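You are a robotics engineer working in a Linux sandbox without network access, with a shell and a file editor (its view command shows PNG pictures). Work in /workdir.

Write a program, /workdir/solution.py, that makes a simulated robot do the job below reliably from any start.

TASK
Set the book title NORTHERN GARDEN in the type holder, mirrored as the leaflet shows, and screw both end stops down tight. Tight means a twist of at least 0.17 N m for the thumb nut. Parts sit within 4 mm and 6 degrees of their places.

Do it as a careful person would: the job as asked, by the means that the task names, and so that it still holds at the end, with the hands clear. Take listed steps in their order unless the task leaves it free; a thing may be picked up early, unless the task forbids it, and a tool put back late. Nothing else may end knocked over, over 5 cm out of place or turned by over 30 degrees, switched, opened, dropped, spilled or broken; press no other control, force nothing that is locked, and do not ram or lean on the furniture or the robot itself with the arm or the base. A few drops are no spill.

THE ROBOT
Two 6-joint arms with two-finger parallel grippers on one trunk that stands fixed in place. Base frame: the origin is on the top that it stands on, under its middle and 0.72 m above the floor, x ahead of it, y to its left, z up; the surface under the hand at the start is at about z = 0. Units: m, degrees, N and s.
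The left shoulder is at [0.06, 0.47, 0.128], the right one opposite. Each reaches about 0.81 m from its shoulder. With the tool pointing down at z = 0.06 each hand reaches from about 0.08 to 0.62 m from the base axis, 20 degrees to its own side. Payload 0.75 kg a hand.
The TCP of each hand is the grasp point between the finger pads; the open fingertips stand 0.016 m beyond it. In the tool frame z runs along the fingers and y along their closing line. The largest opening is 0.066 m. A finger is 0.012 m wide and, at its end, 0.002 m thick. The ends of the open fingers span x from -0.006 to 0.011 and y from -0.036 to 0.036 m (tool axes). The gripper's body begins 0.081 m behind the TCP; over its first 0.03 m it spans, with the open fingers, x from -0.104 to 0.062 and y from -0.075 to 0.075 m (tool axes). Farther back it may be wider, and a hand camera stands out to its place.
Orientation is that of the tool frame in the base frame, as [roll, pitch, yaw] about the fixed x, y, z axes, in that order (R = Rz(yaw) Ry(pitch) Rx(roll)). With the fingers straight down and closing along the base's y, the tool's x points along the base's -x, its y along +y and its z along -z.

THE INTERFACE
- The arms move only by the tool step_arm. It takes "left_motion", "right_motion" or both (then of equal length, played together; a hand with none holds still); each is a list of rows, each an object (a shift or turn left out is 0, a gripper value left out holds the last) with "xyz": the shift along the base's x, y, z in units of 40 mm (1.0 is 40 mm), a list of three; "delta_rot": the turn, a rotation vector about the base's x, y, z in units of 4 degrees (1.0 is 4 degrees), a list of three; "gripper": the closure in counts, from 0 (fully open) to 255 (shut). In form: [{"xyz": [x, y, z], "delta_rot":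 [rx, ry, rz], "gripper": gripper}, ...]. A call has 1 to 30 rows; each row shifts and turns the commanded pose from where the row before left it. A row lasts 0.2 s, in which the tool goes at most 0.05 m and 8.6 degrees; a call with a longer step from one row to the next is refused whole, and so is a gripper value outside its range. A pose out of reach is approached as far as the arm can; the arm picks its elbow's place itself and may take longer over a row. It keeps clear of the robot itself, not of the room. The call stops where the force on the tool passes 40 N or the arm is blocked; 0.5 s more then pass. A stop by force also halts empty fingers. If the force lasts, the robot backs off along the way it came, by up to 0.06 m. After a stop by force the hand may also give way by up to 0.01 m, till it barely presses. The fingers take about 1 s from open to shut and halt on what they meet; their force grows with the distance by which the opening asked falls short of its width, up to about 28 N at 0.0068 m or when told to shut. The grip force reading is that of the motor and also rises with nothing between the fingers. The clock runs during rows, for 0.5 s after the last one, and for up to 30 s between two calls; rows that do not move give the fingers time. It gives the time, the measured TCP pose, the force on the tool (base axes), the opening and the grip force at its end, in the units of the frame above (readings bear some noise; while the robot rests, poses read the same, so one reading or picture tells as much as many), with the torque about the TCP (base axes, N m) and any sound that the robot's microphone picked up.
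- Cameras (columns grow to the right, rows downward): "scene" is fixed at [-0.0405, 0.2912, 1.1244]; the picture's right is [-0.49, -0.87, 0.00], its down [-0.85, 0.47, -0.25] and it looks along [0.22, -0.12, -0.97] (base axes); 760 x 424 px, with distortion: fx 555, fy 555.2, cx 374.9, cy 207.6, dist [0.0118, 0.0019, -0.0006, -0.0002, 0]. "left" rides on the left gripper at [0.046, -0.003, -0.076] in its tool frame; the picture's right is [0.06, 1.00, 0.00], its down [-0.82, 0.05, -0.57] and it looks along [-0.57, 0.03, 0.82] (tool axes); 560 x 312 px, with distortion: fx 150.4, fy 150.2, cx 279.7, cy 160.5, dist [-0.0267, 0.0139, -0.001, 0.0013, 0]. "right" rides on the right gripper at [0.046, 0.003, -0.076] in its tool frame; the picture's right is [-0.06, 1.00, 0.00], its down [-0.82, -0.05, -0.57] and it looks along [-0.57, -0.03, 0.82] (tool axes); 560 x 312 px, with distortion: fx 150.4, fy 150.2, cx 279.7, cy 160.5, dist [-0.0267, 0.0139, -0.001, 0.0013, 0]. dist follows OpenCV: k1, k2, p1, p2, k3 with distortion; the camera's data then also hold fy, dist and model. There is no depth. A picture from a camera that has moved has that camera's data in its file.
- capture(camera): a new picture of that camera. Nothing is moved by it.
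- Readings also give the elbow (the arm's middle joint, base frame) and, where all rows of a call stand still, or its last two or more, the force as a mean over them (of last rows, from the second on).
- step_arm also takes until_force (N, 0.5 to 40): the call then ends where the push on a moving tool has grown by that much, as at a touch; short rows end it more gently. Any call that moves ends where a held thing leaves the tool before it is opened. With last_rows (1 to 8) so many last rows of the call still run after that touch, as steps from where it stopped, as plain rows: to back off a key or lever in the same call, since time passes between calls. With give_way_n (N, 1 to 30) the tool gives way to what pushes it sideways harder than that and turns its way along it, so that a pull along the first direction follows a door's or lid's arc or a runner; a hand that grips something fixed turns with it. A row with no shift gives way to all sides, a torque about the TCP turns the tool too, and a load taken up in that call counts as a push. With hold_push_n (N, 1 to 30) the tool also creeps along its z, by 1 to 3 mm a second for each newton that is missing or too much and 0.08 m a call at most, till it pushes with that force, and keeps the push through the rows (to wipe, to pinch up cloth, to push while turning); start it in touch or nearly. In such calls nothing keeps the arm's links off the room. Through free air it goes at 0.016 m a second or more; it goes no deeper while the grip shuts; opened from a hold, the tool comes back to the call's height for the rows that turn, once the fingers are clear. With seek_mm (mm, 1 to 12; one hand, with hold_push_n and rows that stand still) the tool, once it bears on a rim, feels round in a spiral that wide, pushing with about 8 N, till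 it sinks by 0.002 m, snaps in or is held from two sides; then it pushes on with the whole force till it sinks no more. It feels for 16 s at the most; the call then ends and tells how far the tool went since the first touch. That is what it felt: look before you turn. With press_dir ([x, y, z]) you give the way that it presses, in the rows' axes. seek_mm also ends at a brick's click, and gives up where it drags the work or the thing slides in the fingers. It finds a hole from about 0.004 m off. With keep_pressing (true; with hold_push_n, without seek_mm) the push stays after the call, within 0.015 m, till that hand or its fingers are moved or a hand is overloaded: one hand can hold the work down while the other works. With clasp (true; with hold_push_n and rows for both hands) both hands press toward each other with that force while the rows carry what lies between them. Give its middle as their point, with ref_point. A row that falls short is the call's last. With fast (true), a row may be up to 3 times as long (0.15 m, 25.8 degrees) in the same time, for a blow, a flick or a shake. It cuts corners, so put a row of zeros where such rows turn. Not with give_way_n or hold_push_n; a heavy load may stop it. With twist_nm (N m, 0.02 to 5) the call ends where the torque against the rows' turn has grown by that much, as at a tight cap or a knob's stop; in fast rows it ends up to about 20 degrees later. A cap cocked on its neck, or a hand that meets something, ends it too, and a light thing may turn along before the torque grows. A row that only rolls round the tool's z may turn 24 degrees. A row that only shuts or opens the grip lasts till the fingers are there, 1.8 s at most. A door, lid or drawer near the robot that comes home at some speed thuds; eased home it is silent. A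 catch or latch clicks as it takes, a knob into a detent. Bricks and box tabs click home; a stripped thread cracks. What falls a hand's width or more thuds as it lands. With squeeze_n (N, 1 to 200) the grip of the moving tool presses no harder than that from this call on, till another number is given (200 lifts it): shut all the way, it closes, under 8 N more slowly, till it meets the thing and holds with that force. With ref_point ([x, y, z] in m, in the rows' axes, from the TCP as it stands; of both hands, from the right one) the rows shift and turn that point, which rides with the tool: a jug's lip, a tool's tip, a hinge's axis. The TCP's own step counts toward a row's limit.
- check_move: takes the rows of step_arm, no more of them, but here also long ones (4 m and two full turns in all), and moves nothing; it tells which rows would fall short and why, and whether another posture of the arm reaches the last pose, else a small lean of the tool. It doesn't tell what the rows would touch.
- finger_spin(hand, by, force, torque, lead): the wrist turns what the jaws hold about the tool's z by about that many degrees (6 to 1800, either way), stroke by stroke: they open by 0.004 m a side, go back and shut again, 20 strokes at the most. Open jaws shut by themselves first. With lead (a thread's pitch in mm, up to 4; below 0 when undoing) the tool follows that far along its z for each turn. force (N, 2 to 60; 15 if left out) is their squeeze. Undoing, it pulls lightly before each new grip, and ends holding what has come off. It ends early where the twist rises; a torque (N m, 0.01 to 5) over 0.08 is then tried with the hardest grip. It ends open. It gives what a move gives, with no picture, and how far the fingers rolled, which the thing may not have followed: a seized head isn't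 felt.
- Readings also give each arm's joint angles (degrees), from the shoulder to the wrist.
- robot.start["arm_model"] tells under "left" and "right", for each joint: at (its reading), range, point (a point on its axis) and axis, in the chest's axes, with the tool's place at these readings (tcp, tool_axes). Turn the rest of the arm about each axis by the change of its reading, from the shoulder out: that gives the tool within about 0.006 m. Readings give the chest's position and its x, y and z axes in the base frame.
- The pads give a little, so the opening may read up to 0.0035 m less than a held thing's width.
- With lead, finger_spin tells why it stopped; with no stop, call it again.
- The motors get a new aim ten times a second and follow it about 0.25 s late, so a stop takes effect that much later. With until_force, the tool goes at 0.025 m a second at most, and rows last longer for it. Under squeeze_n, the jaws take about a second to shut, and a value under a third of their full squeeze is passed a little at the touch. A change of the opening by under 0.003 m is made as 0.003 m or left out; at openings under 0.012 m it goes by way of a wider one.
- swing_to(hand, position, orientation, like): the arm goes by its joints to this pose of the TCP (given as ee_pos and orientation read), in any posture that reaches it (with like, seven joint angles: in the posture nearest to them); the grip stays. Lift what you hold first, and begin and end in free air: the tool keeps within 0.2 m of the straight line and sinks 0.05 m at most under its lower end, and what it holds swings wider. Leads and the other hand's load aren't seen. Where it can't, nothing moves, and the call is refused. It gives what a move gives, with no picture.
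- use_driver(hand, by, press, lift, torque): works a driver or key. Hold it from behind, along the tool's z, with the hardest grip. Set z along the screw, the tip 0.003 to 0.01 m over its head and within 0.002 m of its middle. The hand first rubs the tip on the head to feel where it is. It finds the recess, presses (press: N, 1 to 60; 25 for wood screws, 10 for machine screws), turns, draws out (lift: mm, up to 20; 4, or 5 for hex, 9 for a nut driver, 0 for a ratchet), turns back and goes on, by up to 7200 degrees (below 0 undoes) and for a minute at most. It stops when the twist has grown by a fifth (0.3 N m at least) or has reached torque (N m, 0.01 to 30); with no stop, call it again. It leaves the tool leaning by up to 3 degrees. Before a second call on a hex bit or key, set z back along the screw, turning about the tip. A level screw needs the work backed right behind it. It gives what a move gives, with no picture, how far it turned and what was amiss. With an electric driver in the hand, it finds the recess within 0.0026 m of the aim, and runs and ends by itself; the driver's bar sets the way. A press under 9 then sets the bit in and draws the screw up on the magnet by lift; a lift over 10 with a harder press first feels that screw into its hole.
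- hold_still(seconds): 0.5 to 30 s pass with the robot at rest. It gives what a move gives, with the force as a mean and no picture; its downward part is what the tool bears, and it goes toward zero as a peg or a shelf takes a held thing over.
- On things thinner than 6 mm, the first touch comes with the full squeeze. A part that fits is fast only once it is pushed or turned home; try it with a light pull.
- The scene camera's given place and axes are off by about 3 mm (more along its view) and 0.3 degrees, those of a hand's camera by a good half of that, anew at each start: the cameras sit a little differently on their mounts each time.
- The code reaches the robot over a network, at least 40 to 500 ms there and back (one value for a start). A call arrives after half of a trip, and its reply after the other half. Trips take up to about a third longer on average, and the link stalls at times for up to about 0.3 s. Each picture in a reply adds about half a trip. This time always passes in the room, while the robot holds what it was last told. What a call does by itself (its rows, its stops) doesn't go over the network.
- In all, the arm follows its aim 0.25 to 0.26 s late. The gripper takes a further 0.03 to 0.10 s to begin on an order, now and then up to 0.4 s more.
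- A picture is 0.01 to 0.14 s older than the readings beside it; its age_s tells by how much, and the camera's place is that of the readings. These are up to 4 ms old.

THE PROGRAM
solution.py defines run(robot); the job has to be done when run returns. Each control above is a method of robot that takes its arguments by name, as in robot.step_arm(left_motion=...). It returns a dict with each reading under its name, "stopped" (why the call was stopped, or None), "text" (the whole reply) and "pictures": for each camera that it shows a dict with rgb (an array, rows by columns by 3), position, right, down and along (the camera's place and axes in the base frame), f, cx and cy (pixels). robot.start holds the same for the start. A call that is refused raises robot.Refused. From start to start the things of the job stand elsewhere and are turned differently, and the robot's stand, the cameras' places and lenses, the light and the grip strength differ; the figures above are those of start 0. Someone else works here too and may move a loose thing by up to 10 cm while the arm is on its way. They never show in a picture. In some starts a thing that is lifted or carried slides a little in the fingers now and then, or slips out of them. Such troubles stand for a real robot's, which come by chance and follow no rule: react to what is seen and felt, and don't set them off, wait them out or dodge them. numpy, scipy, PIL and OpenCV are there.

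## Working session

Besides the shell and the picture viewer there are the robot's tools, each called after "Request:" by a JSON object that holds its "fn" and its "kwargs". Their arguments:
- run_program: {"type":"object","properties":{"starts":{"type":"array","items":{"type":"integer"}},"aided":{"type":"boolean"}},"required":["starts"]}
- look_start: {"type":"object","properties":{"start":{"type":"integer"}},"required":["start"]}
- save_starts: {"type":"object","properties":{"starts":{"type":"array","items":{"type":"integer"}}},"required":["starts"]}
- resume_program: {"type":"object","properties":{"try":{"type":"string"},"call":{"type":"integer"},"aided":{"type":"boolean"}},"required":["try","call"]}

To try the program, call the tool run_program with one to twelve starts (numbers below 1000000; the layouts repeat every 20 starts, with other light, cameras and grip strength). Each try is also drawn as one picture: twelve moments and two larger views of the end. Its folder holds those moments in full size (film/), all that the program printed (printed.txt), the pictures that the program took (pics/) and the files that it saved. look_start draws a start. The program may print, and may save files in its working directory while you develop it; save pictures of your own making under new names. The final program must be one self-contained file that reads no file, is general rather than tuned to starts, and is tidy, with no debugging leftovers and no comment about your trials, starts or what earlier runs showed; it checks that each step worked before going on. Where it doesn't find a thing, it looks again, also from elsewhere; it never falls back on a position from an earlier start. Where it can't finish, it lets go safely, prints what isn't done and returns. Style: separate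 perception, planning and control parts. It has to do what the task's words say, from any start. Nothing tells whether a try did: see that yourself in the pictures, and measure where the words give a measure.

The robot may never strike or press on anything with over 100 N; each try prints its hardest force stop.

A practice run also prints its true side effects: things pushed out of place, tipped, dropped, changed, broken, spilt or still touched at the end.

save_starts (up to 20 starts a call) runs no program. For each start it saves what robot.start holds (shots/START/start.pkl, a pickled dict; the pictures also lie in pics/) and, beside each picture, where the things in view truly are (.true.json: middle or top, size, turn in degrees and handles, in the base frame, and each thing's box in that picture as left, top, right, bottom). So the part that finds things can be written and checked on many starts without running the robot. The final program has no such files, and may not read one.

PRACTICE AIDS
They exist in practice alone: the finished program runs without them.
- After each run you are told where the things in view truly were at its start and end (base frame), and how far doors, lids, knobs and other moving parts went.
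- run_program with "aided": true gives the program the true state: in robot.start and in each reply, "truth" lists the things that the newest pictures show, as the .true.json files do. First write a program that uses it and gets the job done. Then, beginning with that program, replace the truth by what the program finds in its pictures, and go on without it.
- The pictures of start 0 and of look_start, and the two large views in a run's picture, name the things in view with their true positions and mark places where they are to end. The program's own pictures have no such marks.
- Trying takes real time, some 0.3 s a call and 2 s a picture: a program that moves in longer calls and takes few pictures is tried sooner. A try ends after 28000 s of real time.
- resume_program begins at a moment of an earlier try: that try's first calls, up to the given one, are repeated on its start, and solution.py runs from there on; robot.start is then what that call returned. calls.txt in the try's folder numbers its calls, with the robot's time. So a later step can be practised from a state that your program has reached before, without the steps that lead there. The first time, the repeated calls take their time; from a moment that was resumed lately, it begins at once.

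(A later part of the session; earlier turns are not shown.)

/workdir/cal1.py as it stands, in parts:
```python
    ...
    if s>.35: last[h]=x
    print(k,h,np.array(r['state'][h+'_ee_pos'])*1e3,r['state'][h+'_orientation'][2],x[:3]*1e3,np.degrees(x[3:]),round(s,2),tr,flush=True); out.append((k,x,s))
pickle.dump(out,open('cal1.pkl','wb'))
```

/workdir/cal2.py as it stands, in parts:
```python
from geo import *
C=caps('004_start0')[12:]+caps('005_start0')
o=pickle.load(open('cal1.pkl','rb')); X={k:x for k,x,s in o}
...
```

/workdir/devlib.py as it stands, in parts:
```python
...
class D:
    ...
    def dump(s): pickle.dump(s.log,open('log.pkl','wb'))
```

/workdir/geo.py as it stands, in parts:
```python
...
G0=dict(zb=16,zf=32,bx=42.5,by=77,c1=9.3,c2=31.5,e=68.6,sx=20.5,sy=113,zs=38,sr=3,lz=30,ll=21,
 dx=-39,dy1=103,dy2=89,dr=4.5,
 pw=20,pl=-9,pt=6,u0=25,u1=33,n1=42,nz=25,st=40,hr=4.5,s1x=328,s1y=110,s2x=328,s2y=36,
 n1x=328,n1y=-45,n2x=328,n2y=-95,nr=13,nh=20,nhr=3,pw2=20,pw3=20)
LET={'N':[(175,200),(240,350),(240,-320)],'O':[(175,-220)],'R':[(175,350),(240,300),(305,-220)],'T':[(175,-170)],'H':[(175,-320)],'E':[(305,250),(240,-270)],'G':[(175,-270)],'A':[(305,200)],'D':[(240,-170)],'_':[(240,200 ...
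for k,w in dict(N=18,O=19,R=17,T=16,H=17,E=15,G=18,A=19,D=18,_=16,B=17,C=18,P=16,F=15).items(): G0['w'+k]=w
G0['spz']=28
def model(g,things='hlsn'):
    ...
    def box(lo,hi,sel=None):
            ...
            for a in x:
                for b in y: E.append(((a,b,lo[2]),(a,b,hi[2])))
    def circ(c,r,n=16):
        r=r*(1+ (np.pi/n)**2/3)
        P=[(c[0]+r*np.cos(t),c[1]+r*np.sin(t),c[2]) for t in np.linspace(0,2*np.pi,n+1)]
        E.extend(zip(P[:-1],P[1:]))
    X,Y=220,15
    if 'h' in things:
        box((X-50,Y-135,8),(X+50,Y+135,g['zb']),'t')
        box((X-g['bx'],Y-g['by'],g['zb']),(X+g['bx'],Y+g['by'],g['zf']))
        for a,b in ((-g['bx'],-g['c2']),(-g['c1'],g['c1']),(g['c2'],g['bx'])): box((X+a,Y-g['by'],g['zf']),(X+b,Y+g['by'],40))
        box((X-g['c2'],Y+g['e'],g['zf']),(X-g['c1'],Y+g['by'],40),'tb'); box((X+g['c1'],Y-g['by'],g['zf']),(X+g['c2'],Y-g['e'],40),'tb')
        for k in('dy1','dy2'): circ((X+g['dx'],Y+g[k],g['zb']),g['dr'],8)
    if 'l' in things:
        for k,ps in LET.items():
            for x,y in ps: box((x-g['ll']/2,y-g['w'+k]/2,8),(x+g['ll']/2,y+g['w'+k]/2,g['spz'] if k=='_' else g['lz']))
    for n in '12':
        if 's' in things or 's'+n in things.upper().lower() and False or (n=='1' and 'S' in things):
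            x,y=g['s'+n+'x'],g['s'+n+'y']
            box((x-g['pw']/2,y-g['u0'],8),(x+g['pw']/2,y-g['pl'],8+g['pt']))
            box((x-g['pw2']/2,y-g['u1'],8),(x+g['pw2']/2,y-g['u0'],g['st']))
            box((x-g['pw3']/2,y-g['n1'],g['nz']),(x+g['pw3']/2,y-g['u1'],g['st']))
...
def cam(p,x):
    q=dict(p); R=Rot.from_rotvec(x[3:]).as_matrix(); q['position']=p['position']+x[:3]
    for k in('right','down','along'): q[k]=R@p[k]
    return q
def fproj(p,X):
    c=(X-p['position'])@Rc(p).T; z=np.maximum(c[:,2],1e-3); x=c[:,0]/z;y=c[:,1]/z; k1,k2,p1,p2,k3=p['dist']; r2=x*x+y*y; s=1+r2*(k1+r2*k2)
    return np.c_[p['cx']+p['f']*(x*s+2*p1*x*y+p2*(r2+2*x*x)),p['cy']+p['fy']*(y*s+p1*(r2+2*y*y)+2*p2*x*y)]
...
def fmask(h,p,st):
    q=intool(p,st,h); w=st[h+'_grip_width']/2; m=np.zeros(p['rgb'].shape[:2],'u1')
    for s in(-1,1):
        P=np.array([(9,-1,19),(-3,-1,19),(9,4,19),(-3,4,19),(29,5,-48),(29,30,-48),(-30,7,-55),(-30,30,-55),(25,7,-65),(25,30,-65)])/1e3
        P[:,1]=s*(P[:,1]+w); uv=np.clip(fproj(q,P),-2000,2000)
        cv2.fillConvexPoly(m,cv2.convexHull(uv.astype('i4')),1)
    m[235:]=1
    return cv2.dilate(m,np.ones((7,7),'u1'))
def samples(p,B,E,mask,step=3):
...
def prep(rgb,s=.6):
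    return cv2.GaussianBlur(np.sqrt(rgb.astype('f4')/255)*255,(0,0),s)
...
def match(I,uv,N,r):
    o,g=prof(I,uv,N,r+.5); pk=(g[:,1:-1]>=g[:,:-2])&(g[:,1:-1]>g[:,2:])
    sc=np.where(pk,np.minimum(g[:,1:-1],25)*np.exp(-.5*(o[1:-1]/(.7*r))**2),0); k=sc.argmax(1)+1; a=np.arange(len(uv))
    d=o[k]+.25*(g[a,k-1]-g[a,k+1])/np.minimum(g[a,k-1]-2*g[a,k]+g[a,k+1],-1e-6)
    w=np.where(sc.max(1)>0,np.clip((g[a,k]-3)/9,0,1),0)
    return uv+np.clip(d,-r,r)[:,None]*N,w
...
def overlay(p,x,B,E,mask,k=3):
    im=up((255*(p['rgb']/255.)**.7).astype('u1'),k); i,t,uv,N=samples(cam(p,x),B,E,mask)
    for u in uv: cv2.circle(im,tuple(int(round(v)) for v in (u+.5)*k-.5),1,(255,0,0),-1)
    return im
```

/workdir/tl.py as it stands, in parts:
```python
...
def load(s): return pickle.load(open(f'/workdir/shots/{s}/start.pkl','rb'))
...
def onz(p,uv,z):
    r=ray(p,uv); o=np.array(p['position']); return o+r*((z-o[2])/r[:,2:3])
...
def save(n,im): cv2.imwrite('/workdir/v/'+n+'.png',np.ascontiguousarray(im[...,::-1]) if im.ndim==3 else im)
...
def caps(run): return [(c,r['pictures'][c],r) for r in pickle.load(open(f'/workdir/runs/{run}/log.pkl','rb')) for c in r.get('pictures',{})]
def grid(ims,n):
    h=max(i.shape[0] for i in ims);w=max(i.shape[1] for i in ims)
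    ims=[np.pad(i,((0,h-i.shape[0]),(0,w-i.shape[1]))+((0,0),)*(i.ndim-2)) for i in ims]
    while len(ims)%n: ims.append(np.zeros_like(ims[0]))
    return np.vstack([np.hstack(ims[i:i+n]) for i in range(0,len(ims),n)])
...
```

View /workdir/v/a.png

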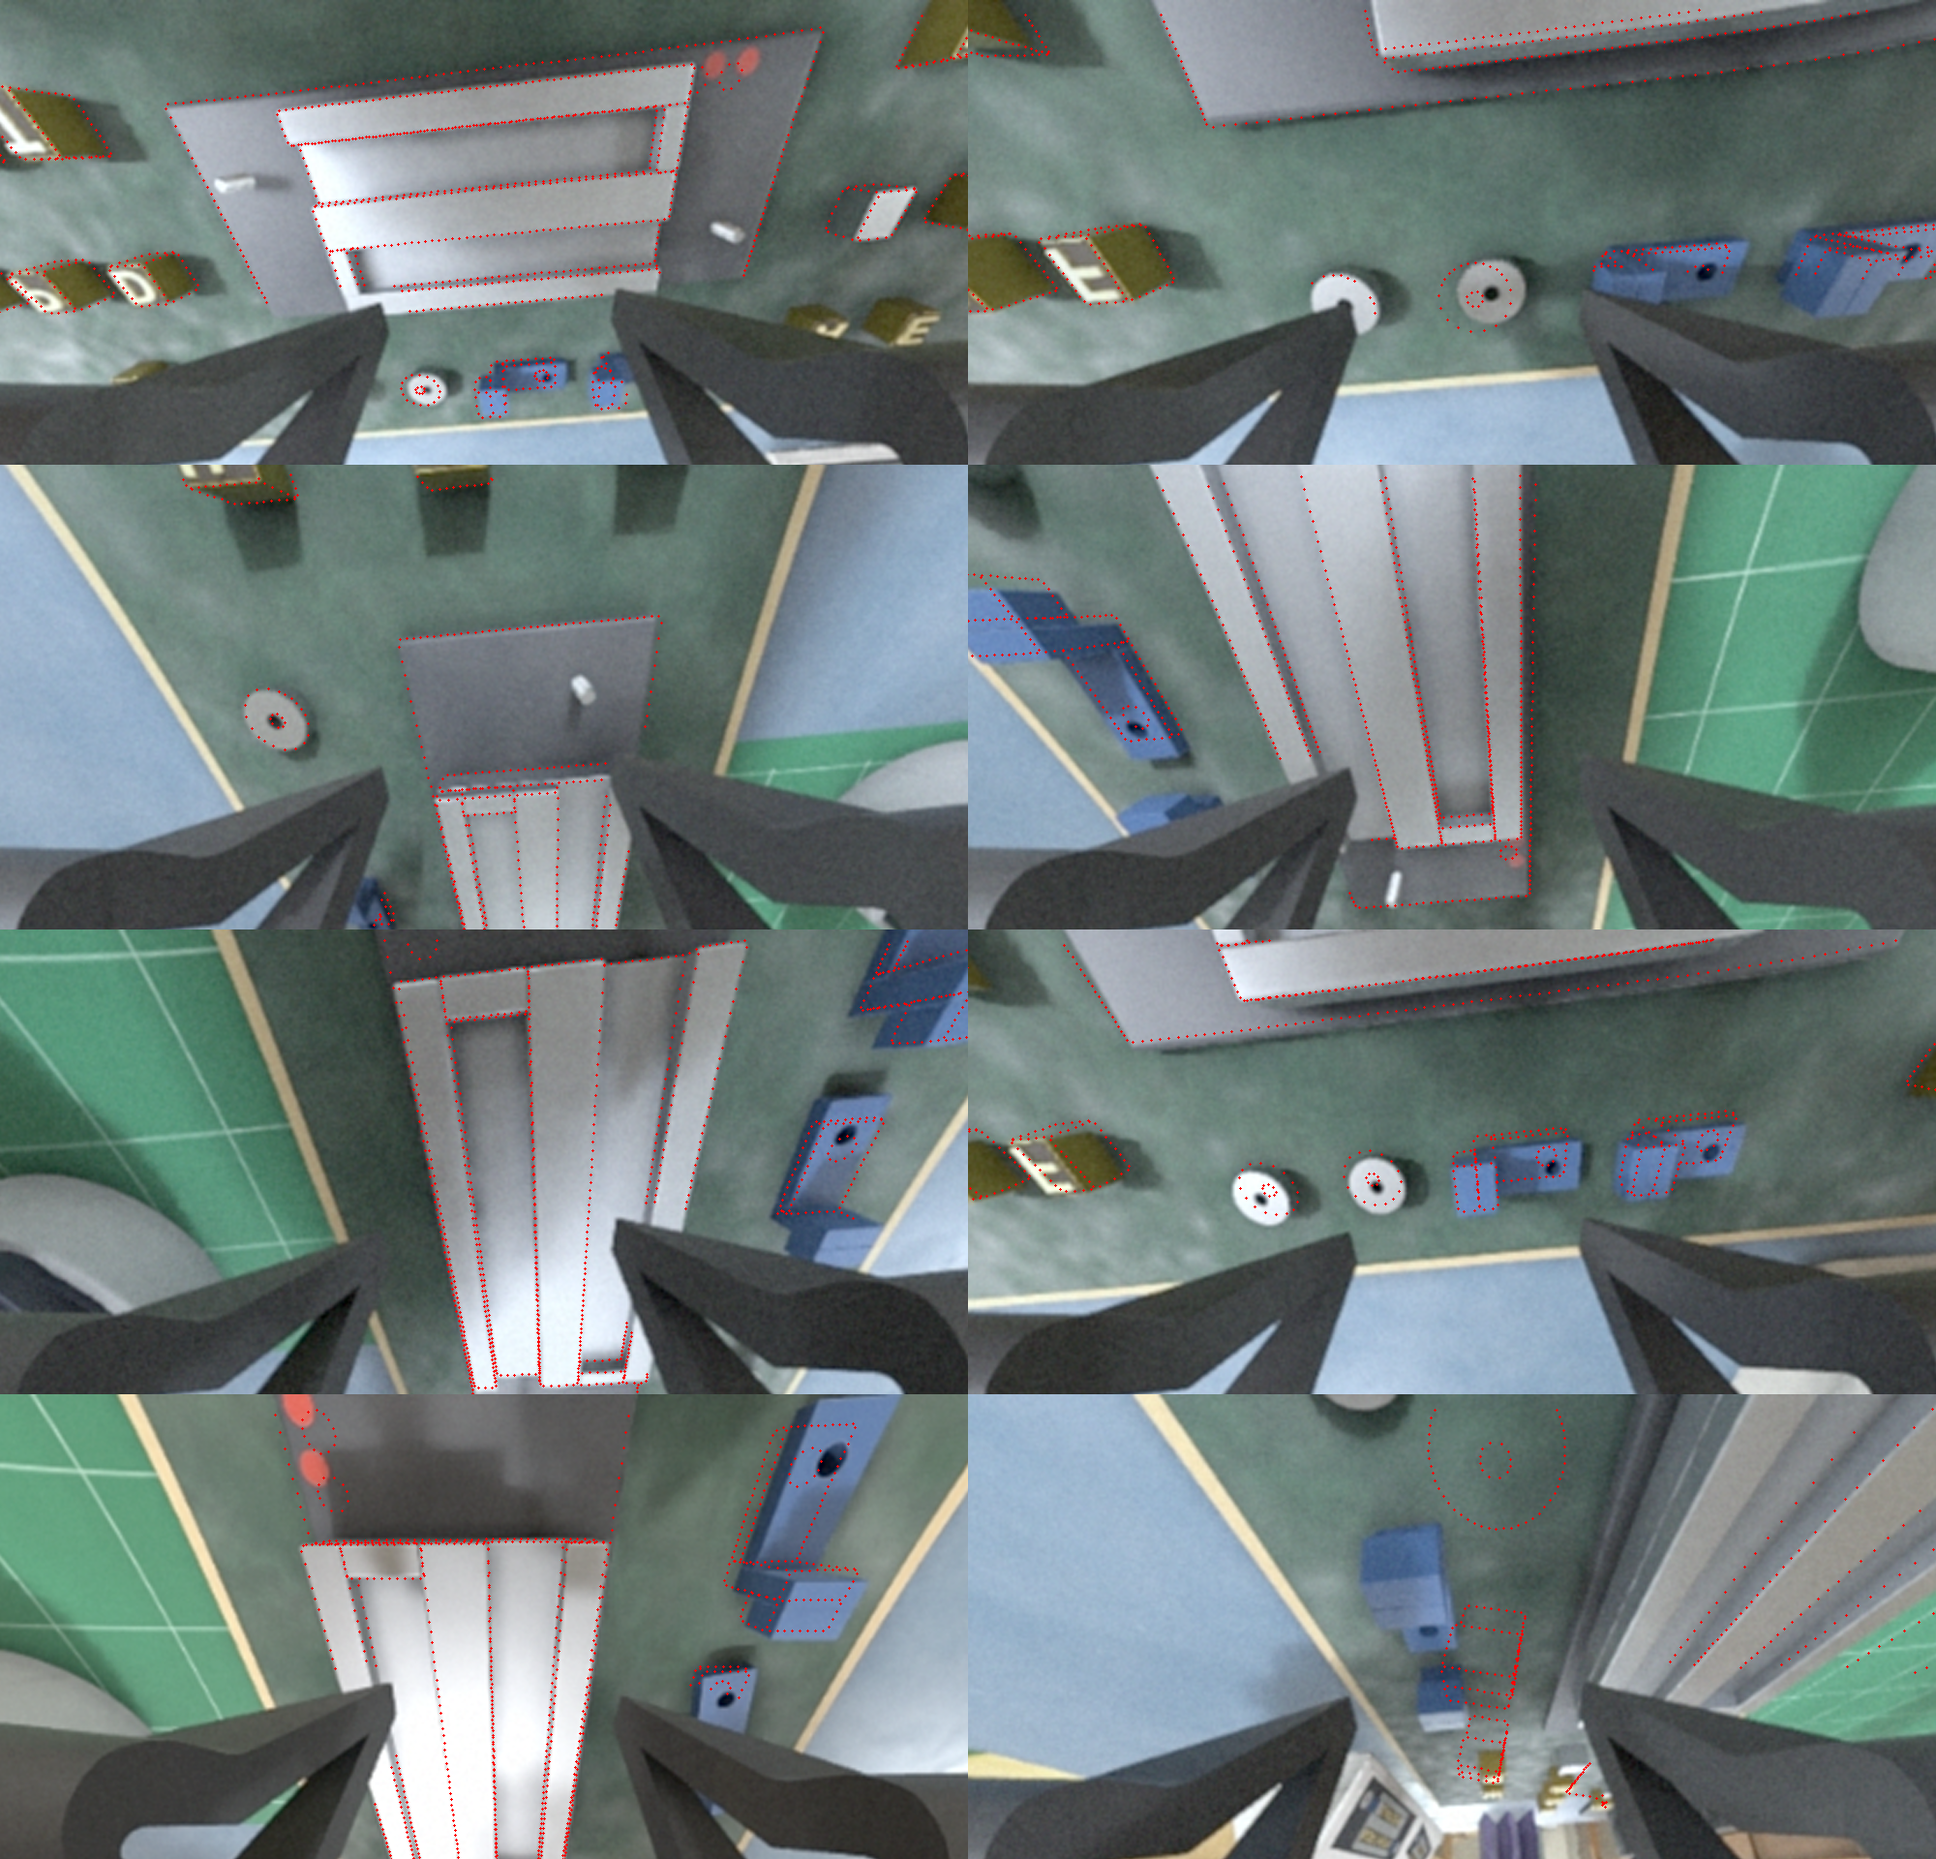

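```bash
cd /workdir; python3 - <<'E'
s=open('geo.py').read()
s=s.replace("box((X-50,Y-135,8),(X+50,Y+135,g['zb']),'t')","box((X-g['ax'],Y-g['ay'],8),(X+g['ax'],Y+g['ay'],g['zb']),'t')")
s=s.replace("G0['spz']=28","G0.update(spz=28,ax=48,ay=135,dx=-42,mx0=124,mx1=372,my0=-350,my1=400,mw=6,mz=9,zt=40,s1x=330,s2x=330,n1x=330,n2x=330,s1y=114,s2y=39,n1y=-41,n2y=-94,pl=-12,pw=20,nr=12)")
s=s.replace("(X+b,Y+g['by'],40)","(X+b,Y+g['by'],g['zt'])").replace("Y+g['by'],40),'tb')","Y+g['by'],g['zt']),'tb')").replace("Y-g['e'],40),'tb')","Y-g['e'],g['zt']),'tb')")
s=s.replace("    if 'l' in things:","""    if 'm' in things:
        for o in (0,g['mw']):
            P=[(g['mx0']+o,g['my0']+o),(g['mx1']-o,g['my0']+o),(g['mx1']-o,g['my1']-o),(g['mx0']+o,g['my1']-o)]
            for a,b in zip(P,P[1:]+P[:1]):
                for t in np.arange(6)/6: E.append((tuple(np.add(a,np.subtract(b,a)*t))+(g['mz'],),tuple(np.add(a,np.subtract(b,a)*(t+1/6)))+(g['mz'],)))
    if 'l' in things:""")
open('geo.py','w').write(s)
E
python3 - <<'E'
from tl import *
p=load(15)['pictures']['scene']; 
print(onz(p,[(264,128),(617,129),(627,250),(259,248)],.008)*1e3)
print(onz(p,[(468,149),(495,149)],.02)*1e3)
p=load(3)['pictures']['scene']; 
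print(onz(p,[(260,152),(610,191),(607,314),(238,264)],.008)*1e3)
E
```

```text
[[ 367.75462755  384.35092622    8.        ]
 [ 368.95389097 -349.51558084    8.        ]
 [ 116.09118482 -349.00430302    8.        ]
 [ 116.33428089  383.17749306    8.        ]]
[[320.53825884 -37.06371465  20.        ]
 [320.78306642 -92.21732087  20.        ]]
[[ 369.67653161  387.84880633    8.        ]
 [ 376.36458964 -356.34198413    8.        ]
 [ 118.55156377 -352.27500473    8.        ]
 [ 123.89615237  386.27825873    8.        ]]
```

```bash
cd /workdir; cat > cal3.py <<'E'
from geo import *
import sys,os
C=caps('004_start0')[12:]+caps('005_start0')
g=dict(G0); g.update(mx0=120,mx1=373,my0=-352,my1=387)
mean={'right':np.r_[-.003,.004,.005,np.radians([.7,-.3,-1.35])],'left':np.r_[-.004,-.001,.0035,np.radians([-1.1,-.2,-3.7])]}
ks=[k for k in list(range(1,35))+list(range(41,61))]
X={k:mean[C[k][0]].copy() for k in ks}
masks={k:fmask(C[k][0],C[k][1],C[k][2]['state']) for k in ks}; I={k:prep(C[k][1]['rgb']) for k in ks}
def joint(free,things,r,prior):
    global g
    D={}
    for k in ks:
        th=things if k<25 or 's' not in things else things.replace('s','S')
        B,E=model(g,th); p=C[k][1]; i,t,uv,N=samples(cam(p,X[k]),B,E,masks[k]); M,w=match(I[k],uv,N,r); D[k]=(th,i,t,M,N,w)
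    for it in range(3):
        nf=len(free); H=np.zeros((nf+6*len(ks),)*2); b=np.zeros(len(H)); Es={}
        for th in set(d[0] for d in D.values()): Es[th]=[model(g,th)[1]]+[model({**g,f:g[f]+.05},th)[1] for f in free]
        tot=[]
        for a,k in enumerate(ks):
            th,i,t,M,N,w=D[k]; p=C[k][1]
            f=lambda E,x:((fproj(cam(p,x),E[i,0]+t[:,None]*(E[i,1]-E[i,0]))-M)*N).sum(1)
            e=f(Es[th][0],X[k]); J=np.array([(f(E,X[k])-e)/.05 for E in Es[th][1:]]+[(f(Es[th][0],X[k]+np.eye(6)[j]*1e-5)-e)/1e-5 for j in range(6)]).T
            W=w/(1+(e/(r/4))**2); idx=np.r_[np.arange(nf),nf+6*a+np.arange(6)].astype(int)
            H[np.ix_(idx,idx)]+=J.T@(J*W[:,None]); b[idx]-=J.T@(W*e); tot.append((w*np.exp(-e*e/.5)).mean())
            Pr=prior/np.r_[[.002]*3,[.01]*3]**2; H[idx[nf:],idx[nf:]]+=Pr; b[idx[nf:]]-=Pr*(X[k]-mean[C[k][0]])
        H[np.arange(nf),np.arange(nf)]+=1
        d=np.linalg.solve(H,b)
        for j,f in enumerate(free): g[f]+=d[j]
        for a,k in enumerate(ks): X[k]+=d[nf+6*a:nf+6*a+6]
    for h in mean: mean[h]=np.median([X[k] for k in ks if C[k][0]==h],0)
    print(r,round(np.mean(tot),3),{f:round(float(g[f]),1) for f in free},flush=True); return tot
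F='zb zf bx by c1 c2 e ax ay dx dy1 dy2 dr mx0 mx1 my0 my1 mw mz lz spz'.split()
for r in (8,6,5,4,4,3,3): joint(F,'hlm',r,30)
F2=F+'pw pw2 pw3 pl pt u0 u1 n1 nz st hr s1x s1y s2x s2y n1x n1y n2x n2y nr nh nhr'.split()
for r in (5,4,3,3,2,2): joint(F2,'hlmsn',r,5)
F3=F2+['ll','zt']+['w'+k for k in LET]
for r in (2,1.5,1.5,1.5): tot=joint(F3,'hlmsn',r,.5)
for k,s in zip(ks,tot):
    h=C[k][0]; st=C[k][2]['state']; print(k,h,np.array(st[h+'_ee_pos'])*1e3,st[h+'_orientation'],X[k][:3]*1e3,np.degrees(X[k][3:]),round(s,2))
pickle.dump((g,X),open('cal3.pkl','wb'))
ims=[]
B,E=model(g,'hlmsn')
for k in (1,4,13,15,23,28,56,33):
    h,p,r=C[k]; ims.append(overlay(p,X[k],B,E,masks[k],2.4)[:480,150:1130])
save('a',grid(ims,2))
E
time python3 cal3.py
```

```text
8 0.297 {'zb': 16.8, 'zf': 33.1, 'bx': 42.9, 'by': 77.0, 'c1': 9.3, 'c2': 31.6, 'e': 68.7, 'ax': 48.6, 'ay': 134.6, 'dx': -42.6, 'dy1': 103.5, 'dy2': 89.4, 'dr': 3.5, 'mx0': 120.6, 'mx1': 375.6, 'my0': -352.1, 'my1': 384.3, 'mw': 3.1, 'mz': 7.9, 'lz': 29.6, 'spz': 27.2}
6 0.409 {'zb': 16.6, 'zf': 32.4, 'bx': 42.8, 'by': 76.9, 'c1': 9.2, 'c2': 31.6, 'e': 68.7, 'ax': 48.7, 'ay': 134.7, 'dx': -42.8, 'dy1': 104.3, 'dy2': 88.3, 'dr': 2.7, 'mx0': 121.3, 'mx1': 375.3, 'my0': -350.7, 'my1': 383.3, 'mw': 1.3, 'mz': 7.8, 'lz': 29.3, 'spz': 27.1}
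5 0.577 {'zb': 16.5, 'zf': 32.1, 'bx': 42.8, 'by': 76.9, 'c1': 9.2, 'c2': 31.5, 'e': 68.7, 'ax': 48.7, 'ay': 134.6, 'dx': -42.8, 'dy1': 106.2, 'dy2': 88.0, 'dr': 2.7, 'mx0': 121.0, 'mx1': 374.5, 'my0': -349.5, 'my1': 383.6, 'mw': 0.1, 'mz': 7.7, 'lz': 29.0, 'spz': 27.2}
4 0.623 {'zb': 16.5, 'zf': 31.9, 'bx': 42.8, 'by': 76.9, 'c1': 9.2, 'c2': 31.5, 'e': 68.7, 'ax': 48.7, 'ay': 134.5, 'dx': -42.9, 'dy1': 107.3, 'dy2': 87.6, 'dr': 3.4, 'mx0': 120.7, 'mx1': 374.5, 'my0': -349.3, 'my1': 383.9, 'mw': 0.0, 'mz': 7.5, 'lz': 28.7, 'spz': 27.3}
4 0.632 {'zb': 16.6, 'zf': 31.9, 'bx': 42.8, 'by': 76.9, 'c1': 9.2, 'c2': 31.5, 'e': 68.7, 'ax': 48.7, 'ay': 134.5, 'dx': -43.3, 'dy1': 107.6, 'dy2': 86.9, 'dr': 4.0, 'mx0': 120.7, 'mx1': 374.4, 'my0': -349.2, 'my1': 384.0, 'mw': 0.0, 'mz': 7.5, 'lz': 28.6, 'spz': 27.3}
3 0.642 {'zb': 16.5, 'zf': 31.9, 'bx': 42.8, 'by': 76.9, 'c1': 9.2, 'c2': 31.5, 'e': 68.7, 'ax': 48.7, 'ay': 134.5, 'dx': -43.4, 'dy1': 107.7, 'dy2': 86.7, 'dr': 4.1, 'mx0': 120.7, 'mx1': 374.3, 'my0': -349.1, 'my1': 384.0, 'mw': 0.0, 'mz': 7.5, 'lz': 28.6, 'spz': 27.3}
3 0.643 {'zb': 16.5, 'zf': 31.8, 'bx': 42.8, 'by': 76.9, 'c1': 9.2, 'c2': 31.5, 'e': 68.7, 'ax': 48.7, 'ay': 134.5, 'dx': -43.4, 'dy1': 107.7, 'dy2': 86.6, 'dr': 4.1, 'mx0': 120.7, 'mx1': 374.3, 'my0': -349.1, 'my1': 383.9, 'mw': 0.0, 'mz': 7.5, 'lz': 28.6, 'spz': 27.3}
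5 0.607 {'zb': 16.6, 'zf': 31.9, 'bx': 42.8, 'by': 76.8, 'c1': 9.2, 'c2': 31.5, 'e': 68.7, 'ax': 48.7, 'ay': 134.5, 'dx': -43.4, 'dy1': 107.7, 'dy2': 86.5, 'dr': 4.1, 'mx0': 120.3, 'mx1': 374.4, 'my0': -349.3, 'my1': 384.1, 'mw': -0.0, 'mz': 7.3, 'lz': 28.6, 'spz': 27.2, 'pw': 20.6, 'pw2': 20.2, 'pw3': 20.9, 'pl': -12.9, 'pt': 7.6, 'u0': 25.3, 'u1': 31.9, 'n1': 41.8, 'nz': 24.6, 'st': 40.1, 'hr': 3.4, 's1x': 328.8, 's1y': 114.0, 's2x': 328.7, 's2y': 38.4, 'n1x': 328.1, 'n1y': -40.0, 'n2x': 328.1, 'n2y': -94.8, 'nr': 12.3, 'nh': 20.0, 'nhr': 2.5}
4 0.63 {'zb': 16.6, 'zf': 31.8, 'bx': 42.8, 'by': 76.8, 'c1': 9.2, 'c2': 31.5, 'e': 68.7, 'ax': 48.7, 'ay': 134.5, 'dx': -43.4, 'dy1': 107.7, 'dy2': 86.4, 'dr': 4.2, 'mx0': 120.2, 'mx1': 374.3, 'my0': -349.4, 'my1': 384.2, 'mw': 0.0, 'mz': 7.3, 'lz': 28.6, 'spz': 27.2, 'pw': 20.6, 'pw2': 20.6, 'pw3': 21.2, 'pl': -12.9, 'pt': 7.9, 'u0': 25.7, 'u1': 32.3, 'n1': 42.0, 'nz': 23.7, 'st': 39.6, 'hr': 2.7, 's1x': 328.5, 's1y': 114.6, 's2x': 328.4, 's2y': 38.5, 'n1x': 327.8, 'n1y': -39.9, 'n2x': 327.9, 'n2y': -95.0, 'nr': 12.4, 'nh': 20.2, 'nhr': 2.6}
3 0.644 {'zb': 16.5, 'zf': 31.8, 'bx': 42.8, 'by': 76.8, 'c1': 9.2, 'c2': 31.5, 'e': 68.7, 'ax': 48.7, 'ay': 134.5, 'dx': -43.4, 'dy1': 107.7, 'dy2': 86.5, 'dr': 4.2, 'mx0': 120.3, 'mx1': 374.1, 'my0': -349.3, 'my1': 384.1, 'mw': 0.0, 'mz': 7.4, 'lz': 28.5, 'spz': 27.2, 'pw': 20.5, 'pw2': 20.8, 'pw3': 21.2, 'pl': -12.9, 'pt': 8.1, 'u0': 26.0, 'u1': 32.8, 'n1': 42.3, 'nz': 23.1, 'st': 39.3, 'hr': 2.5, 's1x': 328.3, 's1y': 115.4, 's2x': 328.3, 's2y': 38.8, 'n1x': 327.7, 'n1y': -39.9, 'n2x': 327.8, 'n2y': -95.0, 'nr': 12.4, 'nh': 20.2, 'nhr': 2.6}
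3 0.646 {'zb': 16.5, 'zf': 31.7, 'bx': 42.8, 'by': 76.8, 'c1': 9.2, 'c2': 31.5, 'e': 68.7, 'ax': 48.7, 'ay': 134.5, 'dx': -43.4, 'dy1': 107.7, 'dy2': 86.5, 'dr': 4.2, 'mx0': 120.3, 'mx1': 374.1, 'my0': -349.3, 'my1': 384.1, 'mw': 0.0, 'mz': 7.4, 'lz': 28.5, 'spz': 27.2, 'pw': 20.5, 'pw2': 20.6, 'pw3': 20.9, 'pl': -12.8, 'pt': 8.1, 'u0': 26.3, 'u1': 33.3, 'n1': 42.5, 'nz': 22.9, 'st': 39.0, 'hr': 2.4, 's1x': 328.2, 's1y': 115.9, 's2x': 328.2, 's2y': 39.0, 'n1x': 327.7, 'n1y': -39.9, 'n2x': 327.8, 'n2y': -95.0, 'nr': 12.4, 'nh': 20.2, 'nhr': 2.6}
2 0.657 {'zb': 16.4, 'zf': 31.7, 'bx': 42.8, 'by': 76.8, 'c1': 9.2, 'c2': 31.4, 'e': 68.7, 'ax': 48.7, 'ay': 134.5, 'dx': -43.4, 'dy1': 107.8, 'dy2': 86.5, 'dr': 4.2, 'mx0': 120.4, 'mx1': 374.0, 'my0': -349.2, 'my1': 384.0, 'mw': -0.0, 'mz': 7.5, 'lz': 28.5, 'spz': 27.3, 'pw': 20.5, 'pw2': 20.3, 'pw3': 20.6, 'pl': -12.9, 'pt': 8.3, 'u0': 26.3, 'u1': 33.5, 'n1': 42.5, 'nz': 22.9, 'st': 38.8, 'hr': 2.4, 's1x': 328.1, 's1y': 116.1, 's2x': 328.1, 's2y': 39.0, 'n1x': 327.7, 'n1y': -39.9, 'n2x': 327.8, 'n2y': -95.0, 'nr': 12.4, 'nh': 20.3, 'nhr': 2.6}
2 0.659 {'zb': 16.4, 'zf': 31.7, 'bx': 42.8, 'by': 76.8, 'c1': 9.2, 'c2': 31.4, 'e': 68.7, 'ax': 48.7, 'ay': 134.5, 'dx': -43.4, 'dy1': 107.8, 'dy2': 86.6, 'dr': 4.2, 'mx0': 120.5, 'mx1': 374.0, 'my0': -349.1, 'my1': 383.9, 'mw': 0.0, 'mz': 7.5, 'lz': 28.5, 'spz': 27.3, 'pw': 20.5, 'pw2': 20.1, 'pw3': 20.4, 'pl': -12.8, 'pt': 8.3, 'u0': 26.4, 'u1': 33.7, 'n1': 42.6, 'nz': 22.8, 'st': 38.6, 'hr': 2.6, 's1x': 328.1, 's1y': 116.4, 's2x': 328.1, 's2y': 39.1, 'n1x': 327.7, 'n1y': -39.9, 'n2x': 327.7, 'n2y': -95.0, 'nr': 12.4, 'nh': 20.3, 'nhr': 2.6}
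2 0.67 {'zb': 15.9, 'zf': 31.0, 'bx': 42.9, 'by': 77.0, 'c1': 9.2, 'c2': 31.5, 'e': 68.8, 'ax': 48.7, 'ay': 134.7, 'dx': -43.4, 'dy1': 108.0, 'dy2': 86.8, 'dr': 4.2, 'mx0': 120.6, 'mx1': 373.9, 'my0': -349.1, 'my1': 384.0, 'mw': 0.0, 'mz': 7.2, 'lz': 28.2, 'spz': 26.9, 'pw': 20.6, 'pw2': 20.2, 'pw3': 20.3, 'pl': -12.8, 'pt': 8.0, 'u0': 26.6, 'u1': 34.1, 'n1': 42.8, 'nz': 22.4, 'st': 38.2, 'hr': 2.7, 's1x': 328.1, 's1y': 116.8, 's2x': 328.1, 's2y': 39.3, 'n1x': 327.8, 'n1y': -39.9, 'n2x': 327.8, 'n2y': -95.1, 'nr': 12.4, 'nh': 19.7, 'nhr': 2.6, 'll': 20.8, 'zt': 39.3, 'wN': 18.2, 'wO': 19.3, 'wR': 17.0, 'wT': 16.1, 'wH': 17.3, 'wE': 14.9, 'wG': 18.0, 'wA': 18.7, 'wD': 17.6, 'w_': 16.8, 'wB': 16.9, 'wC': 17.8, 'wP': 15.6, 'wF': 14.6}
1.5 0.675 {'zb': 15.8, 'zf': 30.8, 'bx': 42.9, 'by': 77.0, 'c1': 9.2, 'c2': 31.5, 'e': 68.9, 'ax': 48.7, 'ay': 134.7, 'dx': -43.3, 'dy1': 108.0, 'dy2': 86.8, 'dr': 4.2, 'mx0': 120.6, 'mx1': 373.8, 'my0': -349.0, 'my1': 384.0, 'mw': 0.0, 'mz': 7.2, 'lz': 28.1, 'spz': 26.8, 'pw': 20.6, 'pw2': 20.2, 'pw3': 20.3, 'pl': -12.6, 'pt': 7.9, 'u0': 26.8, 'u1': 34.3, 'n1': 43.1, 'nz': 22.3, 'st': 38.1, 'hr': 2.8, 's1x': 328.1, 's1y': 117.1, 's2x': 328.1, 's2y': 39.5, 'n1x': 327.8, 'n1y': -40.0, 'n2x': 327.8, 'n2y': -95.1, 'nr': 12.5, 'nh': 19.6, 'nhr': 2.6, 'll': 20.7, 'zt': 39.1, 'wN': 18.2, 'wO': 19.6, 'wR': 17.1, 'wT': 16.1, 'wH': 17.4, 'wE': 14.8, 'wG': 18.1, 'wA': 18.5, 'wD': 17.5, 'w_': 17.0, 'wB': 16.8, 'wC': 17.7, 'wP': 15.6, 'wF': 14.6}
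1.5 0.676 {'zb': 15.8, 'zf': 30.7, 'bx': 43.0, 'by': 77.1, 'c1': 9.2, 'c2': 31.5, 'e': 68.9, 'ax': 48.7, 'ay': 134.7, 'dx': -43.3, 'dy1': 108.0, 'dy2': 86.9, 'dr': 4.2, 'mx0': 120.6, 'mx1': 373.8, 'my0': -349.0, 'my1': 384.0, 'mw': -0.0, 'mz': 7.2, 'lz': 28.1, 'spz': 26.8, 'pw': 20.6, 'pw2': 20.1, 'pw3': 20.3, 'pl': -12.4, 'pt': 7.9, 'u0': 27.0, 'u1': 34.6, 'n1': 43.3, 'nz': 22.3, 'st': 38.1, 'hr': 2.9, 's1x': 328.1, 's1y': 117.4, 's2x': 328.1, 's2y': 39.7, 'n1x': 327.8, 'n1y': -40.0, 'n2x': 327.8, 'n2y': -95.1, 'nr': 12.5, 'nh': 19.6, 'nhr': 2.6, 'll': 20.7, 'zt': 39.1, 'wN': 18.2, 'wO': 19.7, 'wR': 17.1, 'wT': 16.2, 'wH': 17.5, 'wE': 14.8, 'wG': 18.2, 'wA': 18.4, 'wD': 17.5, 'w_': 17.0, 'wB': 16.8, 'wC': 17.7, 'wP': 15.6, 'wF': 14.6}
1.5 0.676 {'zb': 15.8, 'zf': 30.7, 'bx': 43.0, 'by': 77.1, 'c1': 9.2, 'c2': 31.5, 'e': 68.9, 'ax': 48.7, 'ay': 134.7, 'dx': -43.3, 'dy1': 108.0, 'dy2': 87.0, 'dr': 4.1, 'mx0': 120.6, 'mx1': 373.8, 'my0': -348.9, 'my1': 384.0, 'mw': -0.0, 'mz': 7.2, 'lz': 28.1, 'spz': 26.8, 'pw': 20.6, 'pw2': 20.2, 'pw3': 20.3, 'pl': -12.3, 'pt': 7.9, 'u0': 27.2, 'u1': 34.8, 'n1': 43.5, 'nz': 22.3, 'st': 38.1, 'hr': 3.0, 's1x': 328.1, 's1y': 117.6, 's2x': 328.1, 's2y': 39.8, 'n1x': 327.8, 'n1y': -40.0, 'n2x': 327.8, 'n2y': -95.1, 'nr': 12.5, 'nh': 19.5, 'nhr': 2.6, 'll': 20.7, 'zt': 39.1, 'wN': 18.2, 'wO': 19.7, 'wR': 17.1, 'wT': 16.2, 'wH': 17.6, 'wE': 14.8, 'wG': 18.3, 'wA': 18.3, 'wD': 17.5, 'w_': 17.0, 'wB': 16.8, 'wC': 17.7, 'wP': 15.7, 'wF': 14.6}
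1 right [238.7  11.7 121.8] [179.8, 0.1, -179.9] [-2.94  4.96  4.37] [ 0.86 -0.37 -1.47] 0.69
2 right [238.7  12.8  80.9] [179.5, 0.3, 180.0] [-2.75  5.69  4.58] [ 0.85 -0.27 -1.38] 0.7
3 right [237.3 -81.5  68. ] [-178.9, -0.3, 180.0] [-2.16  6.65  3.26] [ 0.82 -0.43 -1.35] 0.68
4 right [324.7 -53.6  61.9] [179.7, 0.4, 180.0] [-2.68  4.72  5.42] [ 1.45 -0.05 -1.03] 0.48
5 right [329.   44.3  60.8] [179.8, 0.3, -180.0] [-3.12  4.77  3.89] [ 0.75 -0.31 -1.53] 0.61
6 right [ 218.8 -222.2   70.7] [-179.5, -0.1, -179.9] [-1.24  6.48  2.21] [ 0.62 -0.4  -1.28] 0.66
7 right [ 239.7 -249.8  163. ] [-179.6, -0.3, 179.9] [-1.12  6.38  2.62] [ 0.22 -0.41 -1.57] 0.63
8 right [ 239.3 -252.4  100.1] [179.2, 0.7, 179.9] [-1.21  6.38  2.4 ] [ 0.41 -0.49 -1.36] 0.65
9 right [259.2  10.2 163.3] [179.9, 0.4, -180.0] [-2.97  3.91  4.28] [ 0.86 -0.44 -1.53] 0.64
10 right [277.3  13.2 107.7] [179.6, 0.5, -180.0] [-3.31  5.07  4.4 ] [ 0.85 -0.48 -1.45] 0.73
11 right [ 237.6 -301.2   79.9] [177.9, -0.4, -90.0] [-3.94  2.14  1.78] [ 0.59 -0.4  -1.3 ] 0.8
12 right [ 172.9 -229.    81.7] [178.7, -0.3, -89.9] [-4.2   1.93  2.25] [ 1.21 -0.1  -1.25] 0.72
13 right [235.6 -90.1  89.8] [178.7, -0.1, -89.8] [-5.26  2.3   3.01] [ 0.94 -0.18 -1.3 ] 0.76
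14 right [237.6 -19.   77.4] [178.6, -0.2, -89.9] [-5.62  2.27  3.52] [ 1.   -0.14 -1.36] 0.8
15 right [199.3  48.8  76. ] [178.7, -0.3, -89.9] [-6.08  1.84  4.28] [ 1.09 -0.08 -1.37] 0.78
16 right [199.7  96.6  81.2] [178.8, -0.3, -89.9] [-6.54  0.45  4.2 ] [ 1.12 -0.09 -1.53] 0.73
17 right [315.4   2.5  53.8] [177.5, -2.1, -89.9] [-5.45  2.18  3.04] [ 0.86 -0.29 -1.39] 0.56
18 right [317.3 -89.3  55. ] [177.5, -1.6, -89.9] [-4.02  2.76  3.93] [ 0.59  0.19 -1.37] 0.73
19 right [ 238.7 -327.2   74.3] [180.0, 1.9, 90.5] [-3.45  3.61  5.08] [ 0.39 -1.01 -1.05] 0.72
20 right [ 173.9 -252.6   77.6] [179.2, 1.3, 90.0] [-6.21  3.39  4.33] [ 0.83 -0.99 -1.16] 0.59
21 right [ 239.1 -115.4   85.7] [179.2, 1.5, 90.0] [1.78 3.31 4.2 ] [ 0.68 -0.06 -1.31] 0.78
22 right [240.8 -48.3  76. ] [179.2, 1.6, 90.0] [0.93 2.94 4.78] [ 0.74 -0.04 -1.29] 0.7
23 right [199.8  23.4  75. ] [179.2, 1.7, 90.0] [0.77 2.82 5.67] [ 0.84  0.04 -1.33] 0.69
24 right [199.7  92.3  83.9] [179.1, 1.8, 90.0] [-0.07  1.    5.55] [ 0.85 -0.06 -1.45] 0.66
25 right [316.1  -1.7  53. ] [-179.5, 3.5, 90.0] [2.08 2.74 3.86] [ 0.46  0.06 -1.48] 0.64
26 right [317.4 -90.   56.6] [-179.5, 3.0, 89.9] [-3.79  3.44  3.3 ] [ 0.52 -0.21 -1.31] 0.43
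27 right [331.3  -2.7  99.7] [-179.9, 0.5, 179.6] [-2.55  4.86  3.51] [ 0.74 -0.38 -1.46] 0.57
28 right [369.2 -13.1  35.5] [-178.3, 23.8, -179.0] [-4.5   5.55  3.17] [ 1.1  -0.85 -1.62] 0.57
29 right [367.  -91.8  40.5] [-178.5, 24.4, -178.8] [-2.53  8.21  3.81] [ 0.9  -0.01 -1.69] 0.77
30 right [299.5   5.2  79.4] [180.0, 35.0, -179.2] [-3.73 -0.7   4.59] [ 1.72 -0.15 -1.25] 0.6
31 right [298.2 -99.8  69.4] [-178.5, 34.8, -178.5] [-2.69  3.28  3.01] [ 2.37 -0.13 -0.37] 0.49
32 right [208.3 -32.6  75.4] [179.1, 35.0, -90.0] [-5.15  2.17  2.99] [ 1.16  0.83 -0.92] 0.76
33 right [316.5   9.5  73.4] [178.6, 35.0, -90.4] [-4.58  3.56 -2.24] [ 1.06 -0.39 -0.88] 0.44
34 right [239.9  65.4  71.3] [178.6, 34.6, -90.2] [-5.57  2.37  4.08] [ 1.    0.83 -0.93] 0.73
41 left [238.3 255.2 163. ] [-179.8, -0.2, -180.0] [-4.76  1.72  2.82] [-1.15 -0.29 -3.73] 0.68
42 left [240.4 251.3  97.7] [-179.2, 0.3, 180.0] [-3.79  1.49  2.63] [-1.08 -0.35 -3.63] 0.67
43 left [260.4  19.7 158.1] [-179.9, 0.0, 180.0] [-5.28  2.05  1.9 ] [-1.03 -0.03 -3.97] 0.67
44 left [278.6  16.4 104.5] [-179.6, 0.2, -179.9] [-4.57  1.78  1.98] [-1.01 -0.1  -3.87] 0.77
45 left [240.4 299.5  75.5] [179.8, 1.7, -90.5] [-4.7  -2.46  3.61] [-1.06 -0.01 -3.48] 0.8
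46 left [172.7 224.1  78.6] [-179.4, 1.1, -89.9] [-5.49 -2.79  2.54] [-0.83  0.28 -3.46] 0.78
47 left [237.6 117.7  86.4] [-179.4, 1.3, -89.9] [-5.67 -2.59  2.87] [-1.01  0.27 -3.55] 0.75
48 left [240.7  49.6  76.2] [-179.4, 1.4, -90.0] [-5.89 -2.57  2.6 ] [-0.9   0.37 -3.68] 0.82
49 left [200.5 -19.2  74.1] [-179.3, 1.5, -90.0] [-6.08 -2.56  1.89] [-0.79  0.54 -3.74] 0.7
50 left [202.2 -90.5  80.9] [-179.3, 1.6, -90.0] [-6.2  -1.2   1.84] [-0.96  0.62 -4.13] 0.74
51 left [316.4  33.7  57. ] [179.5, 3.1, -89.9] [-5.12 -2.68  2.58] [-0.93  0.4  -3.62] 0.63
52 left [319.7 -55.2  70.1] [-179.4, 1.2, -90.0] [-5.41 -3.46  6.87] [-1.51 -0.04 -4.13] 0.68
53 left [240.  302.4  76.2] [-178.2, -0.4, 90.2] [ 0.77 -0.28  4.75] [-0.53  0.39 -2.83] 0.58
54 left [173.8 229.2  78.6] [-178.8, -0.1, 90.2] [ 0.06 -0.25  1.22] [-1.11  0.09 -3.5 ] 0.77
55 left [237.5 123.1  85. ] [-178.9, 0.0, 90.2] [-0.78 -0.26  1.05] [-1.17 -0.01 -3.36] 0.71
56 left [239.   52.1  74.7] [-178.9, -0.1, 90.1] [-0.06  0.52  0.96] [-1.26  0.21 -3.51] 0.71
57 left [200.5 -19.5  72.5] [-178.9, -0.2, 90.0] [-0.36  0.38  0.01] [-1.22  0.31 -3.71] 0.68
58 left [201.2 -90.7  82. ] [-178.9, -0.3, 90.0] [-0.04  1.05 -0.28] [-1.25  0.39 -4.02] 0.75
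59 left [318.2  33.6  57.2] [-177.8, -1.9, 90.2] [0.66 0.48 0.91] [-1.35  0.3  -3.72] 0.7
60 left [319.1 -53.8  65.8] [-178.6, -0.7, 90.0] [1.19 0.04 3.29] [-2.    0.49 -3.68] 0.46
real	0m47.088s
user	1m9.007s
sys	0m1.510s
```

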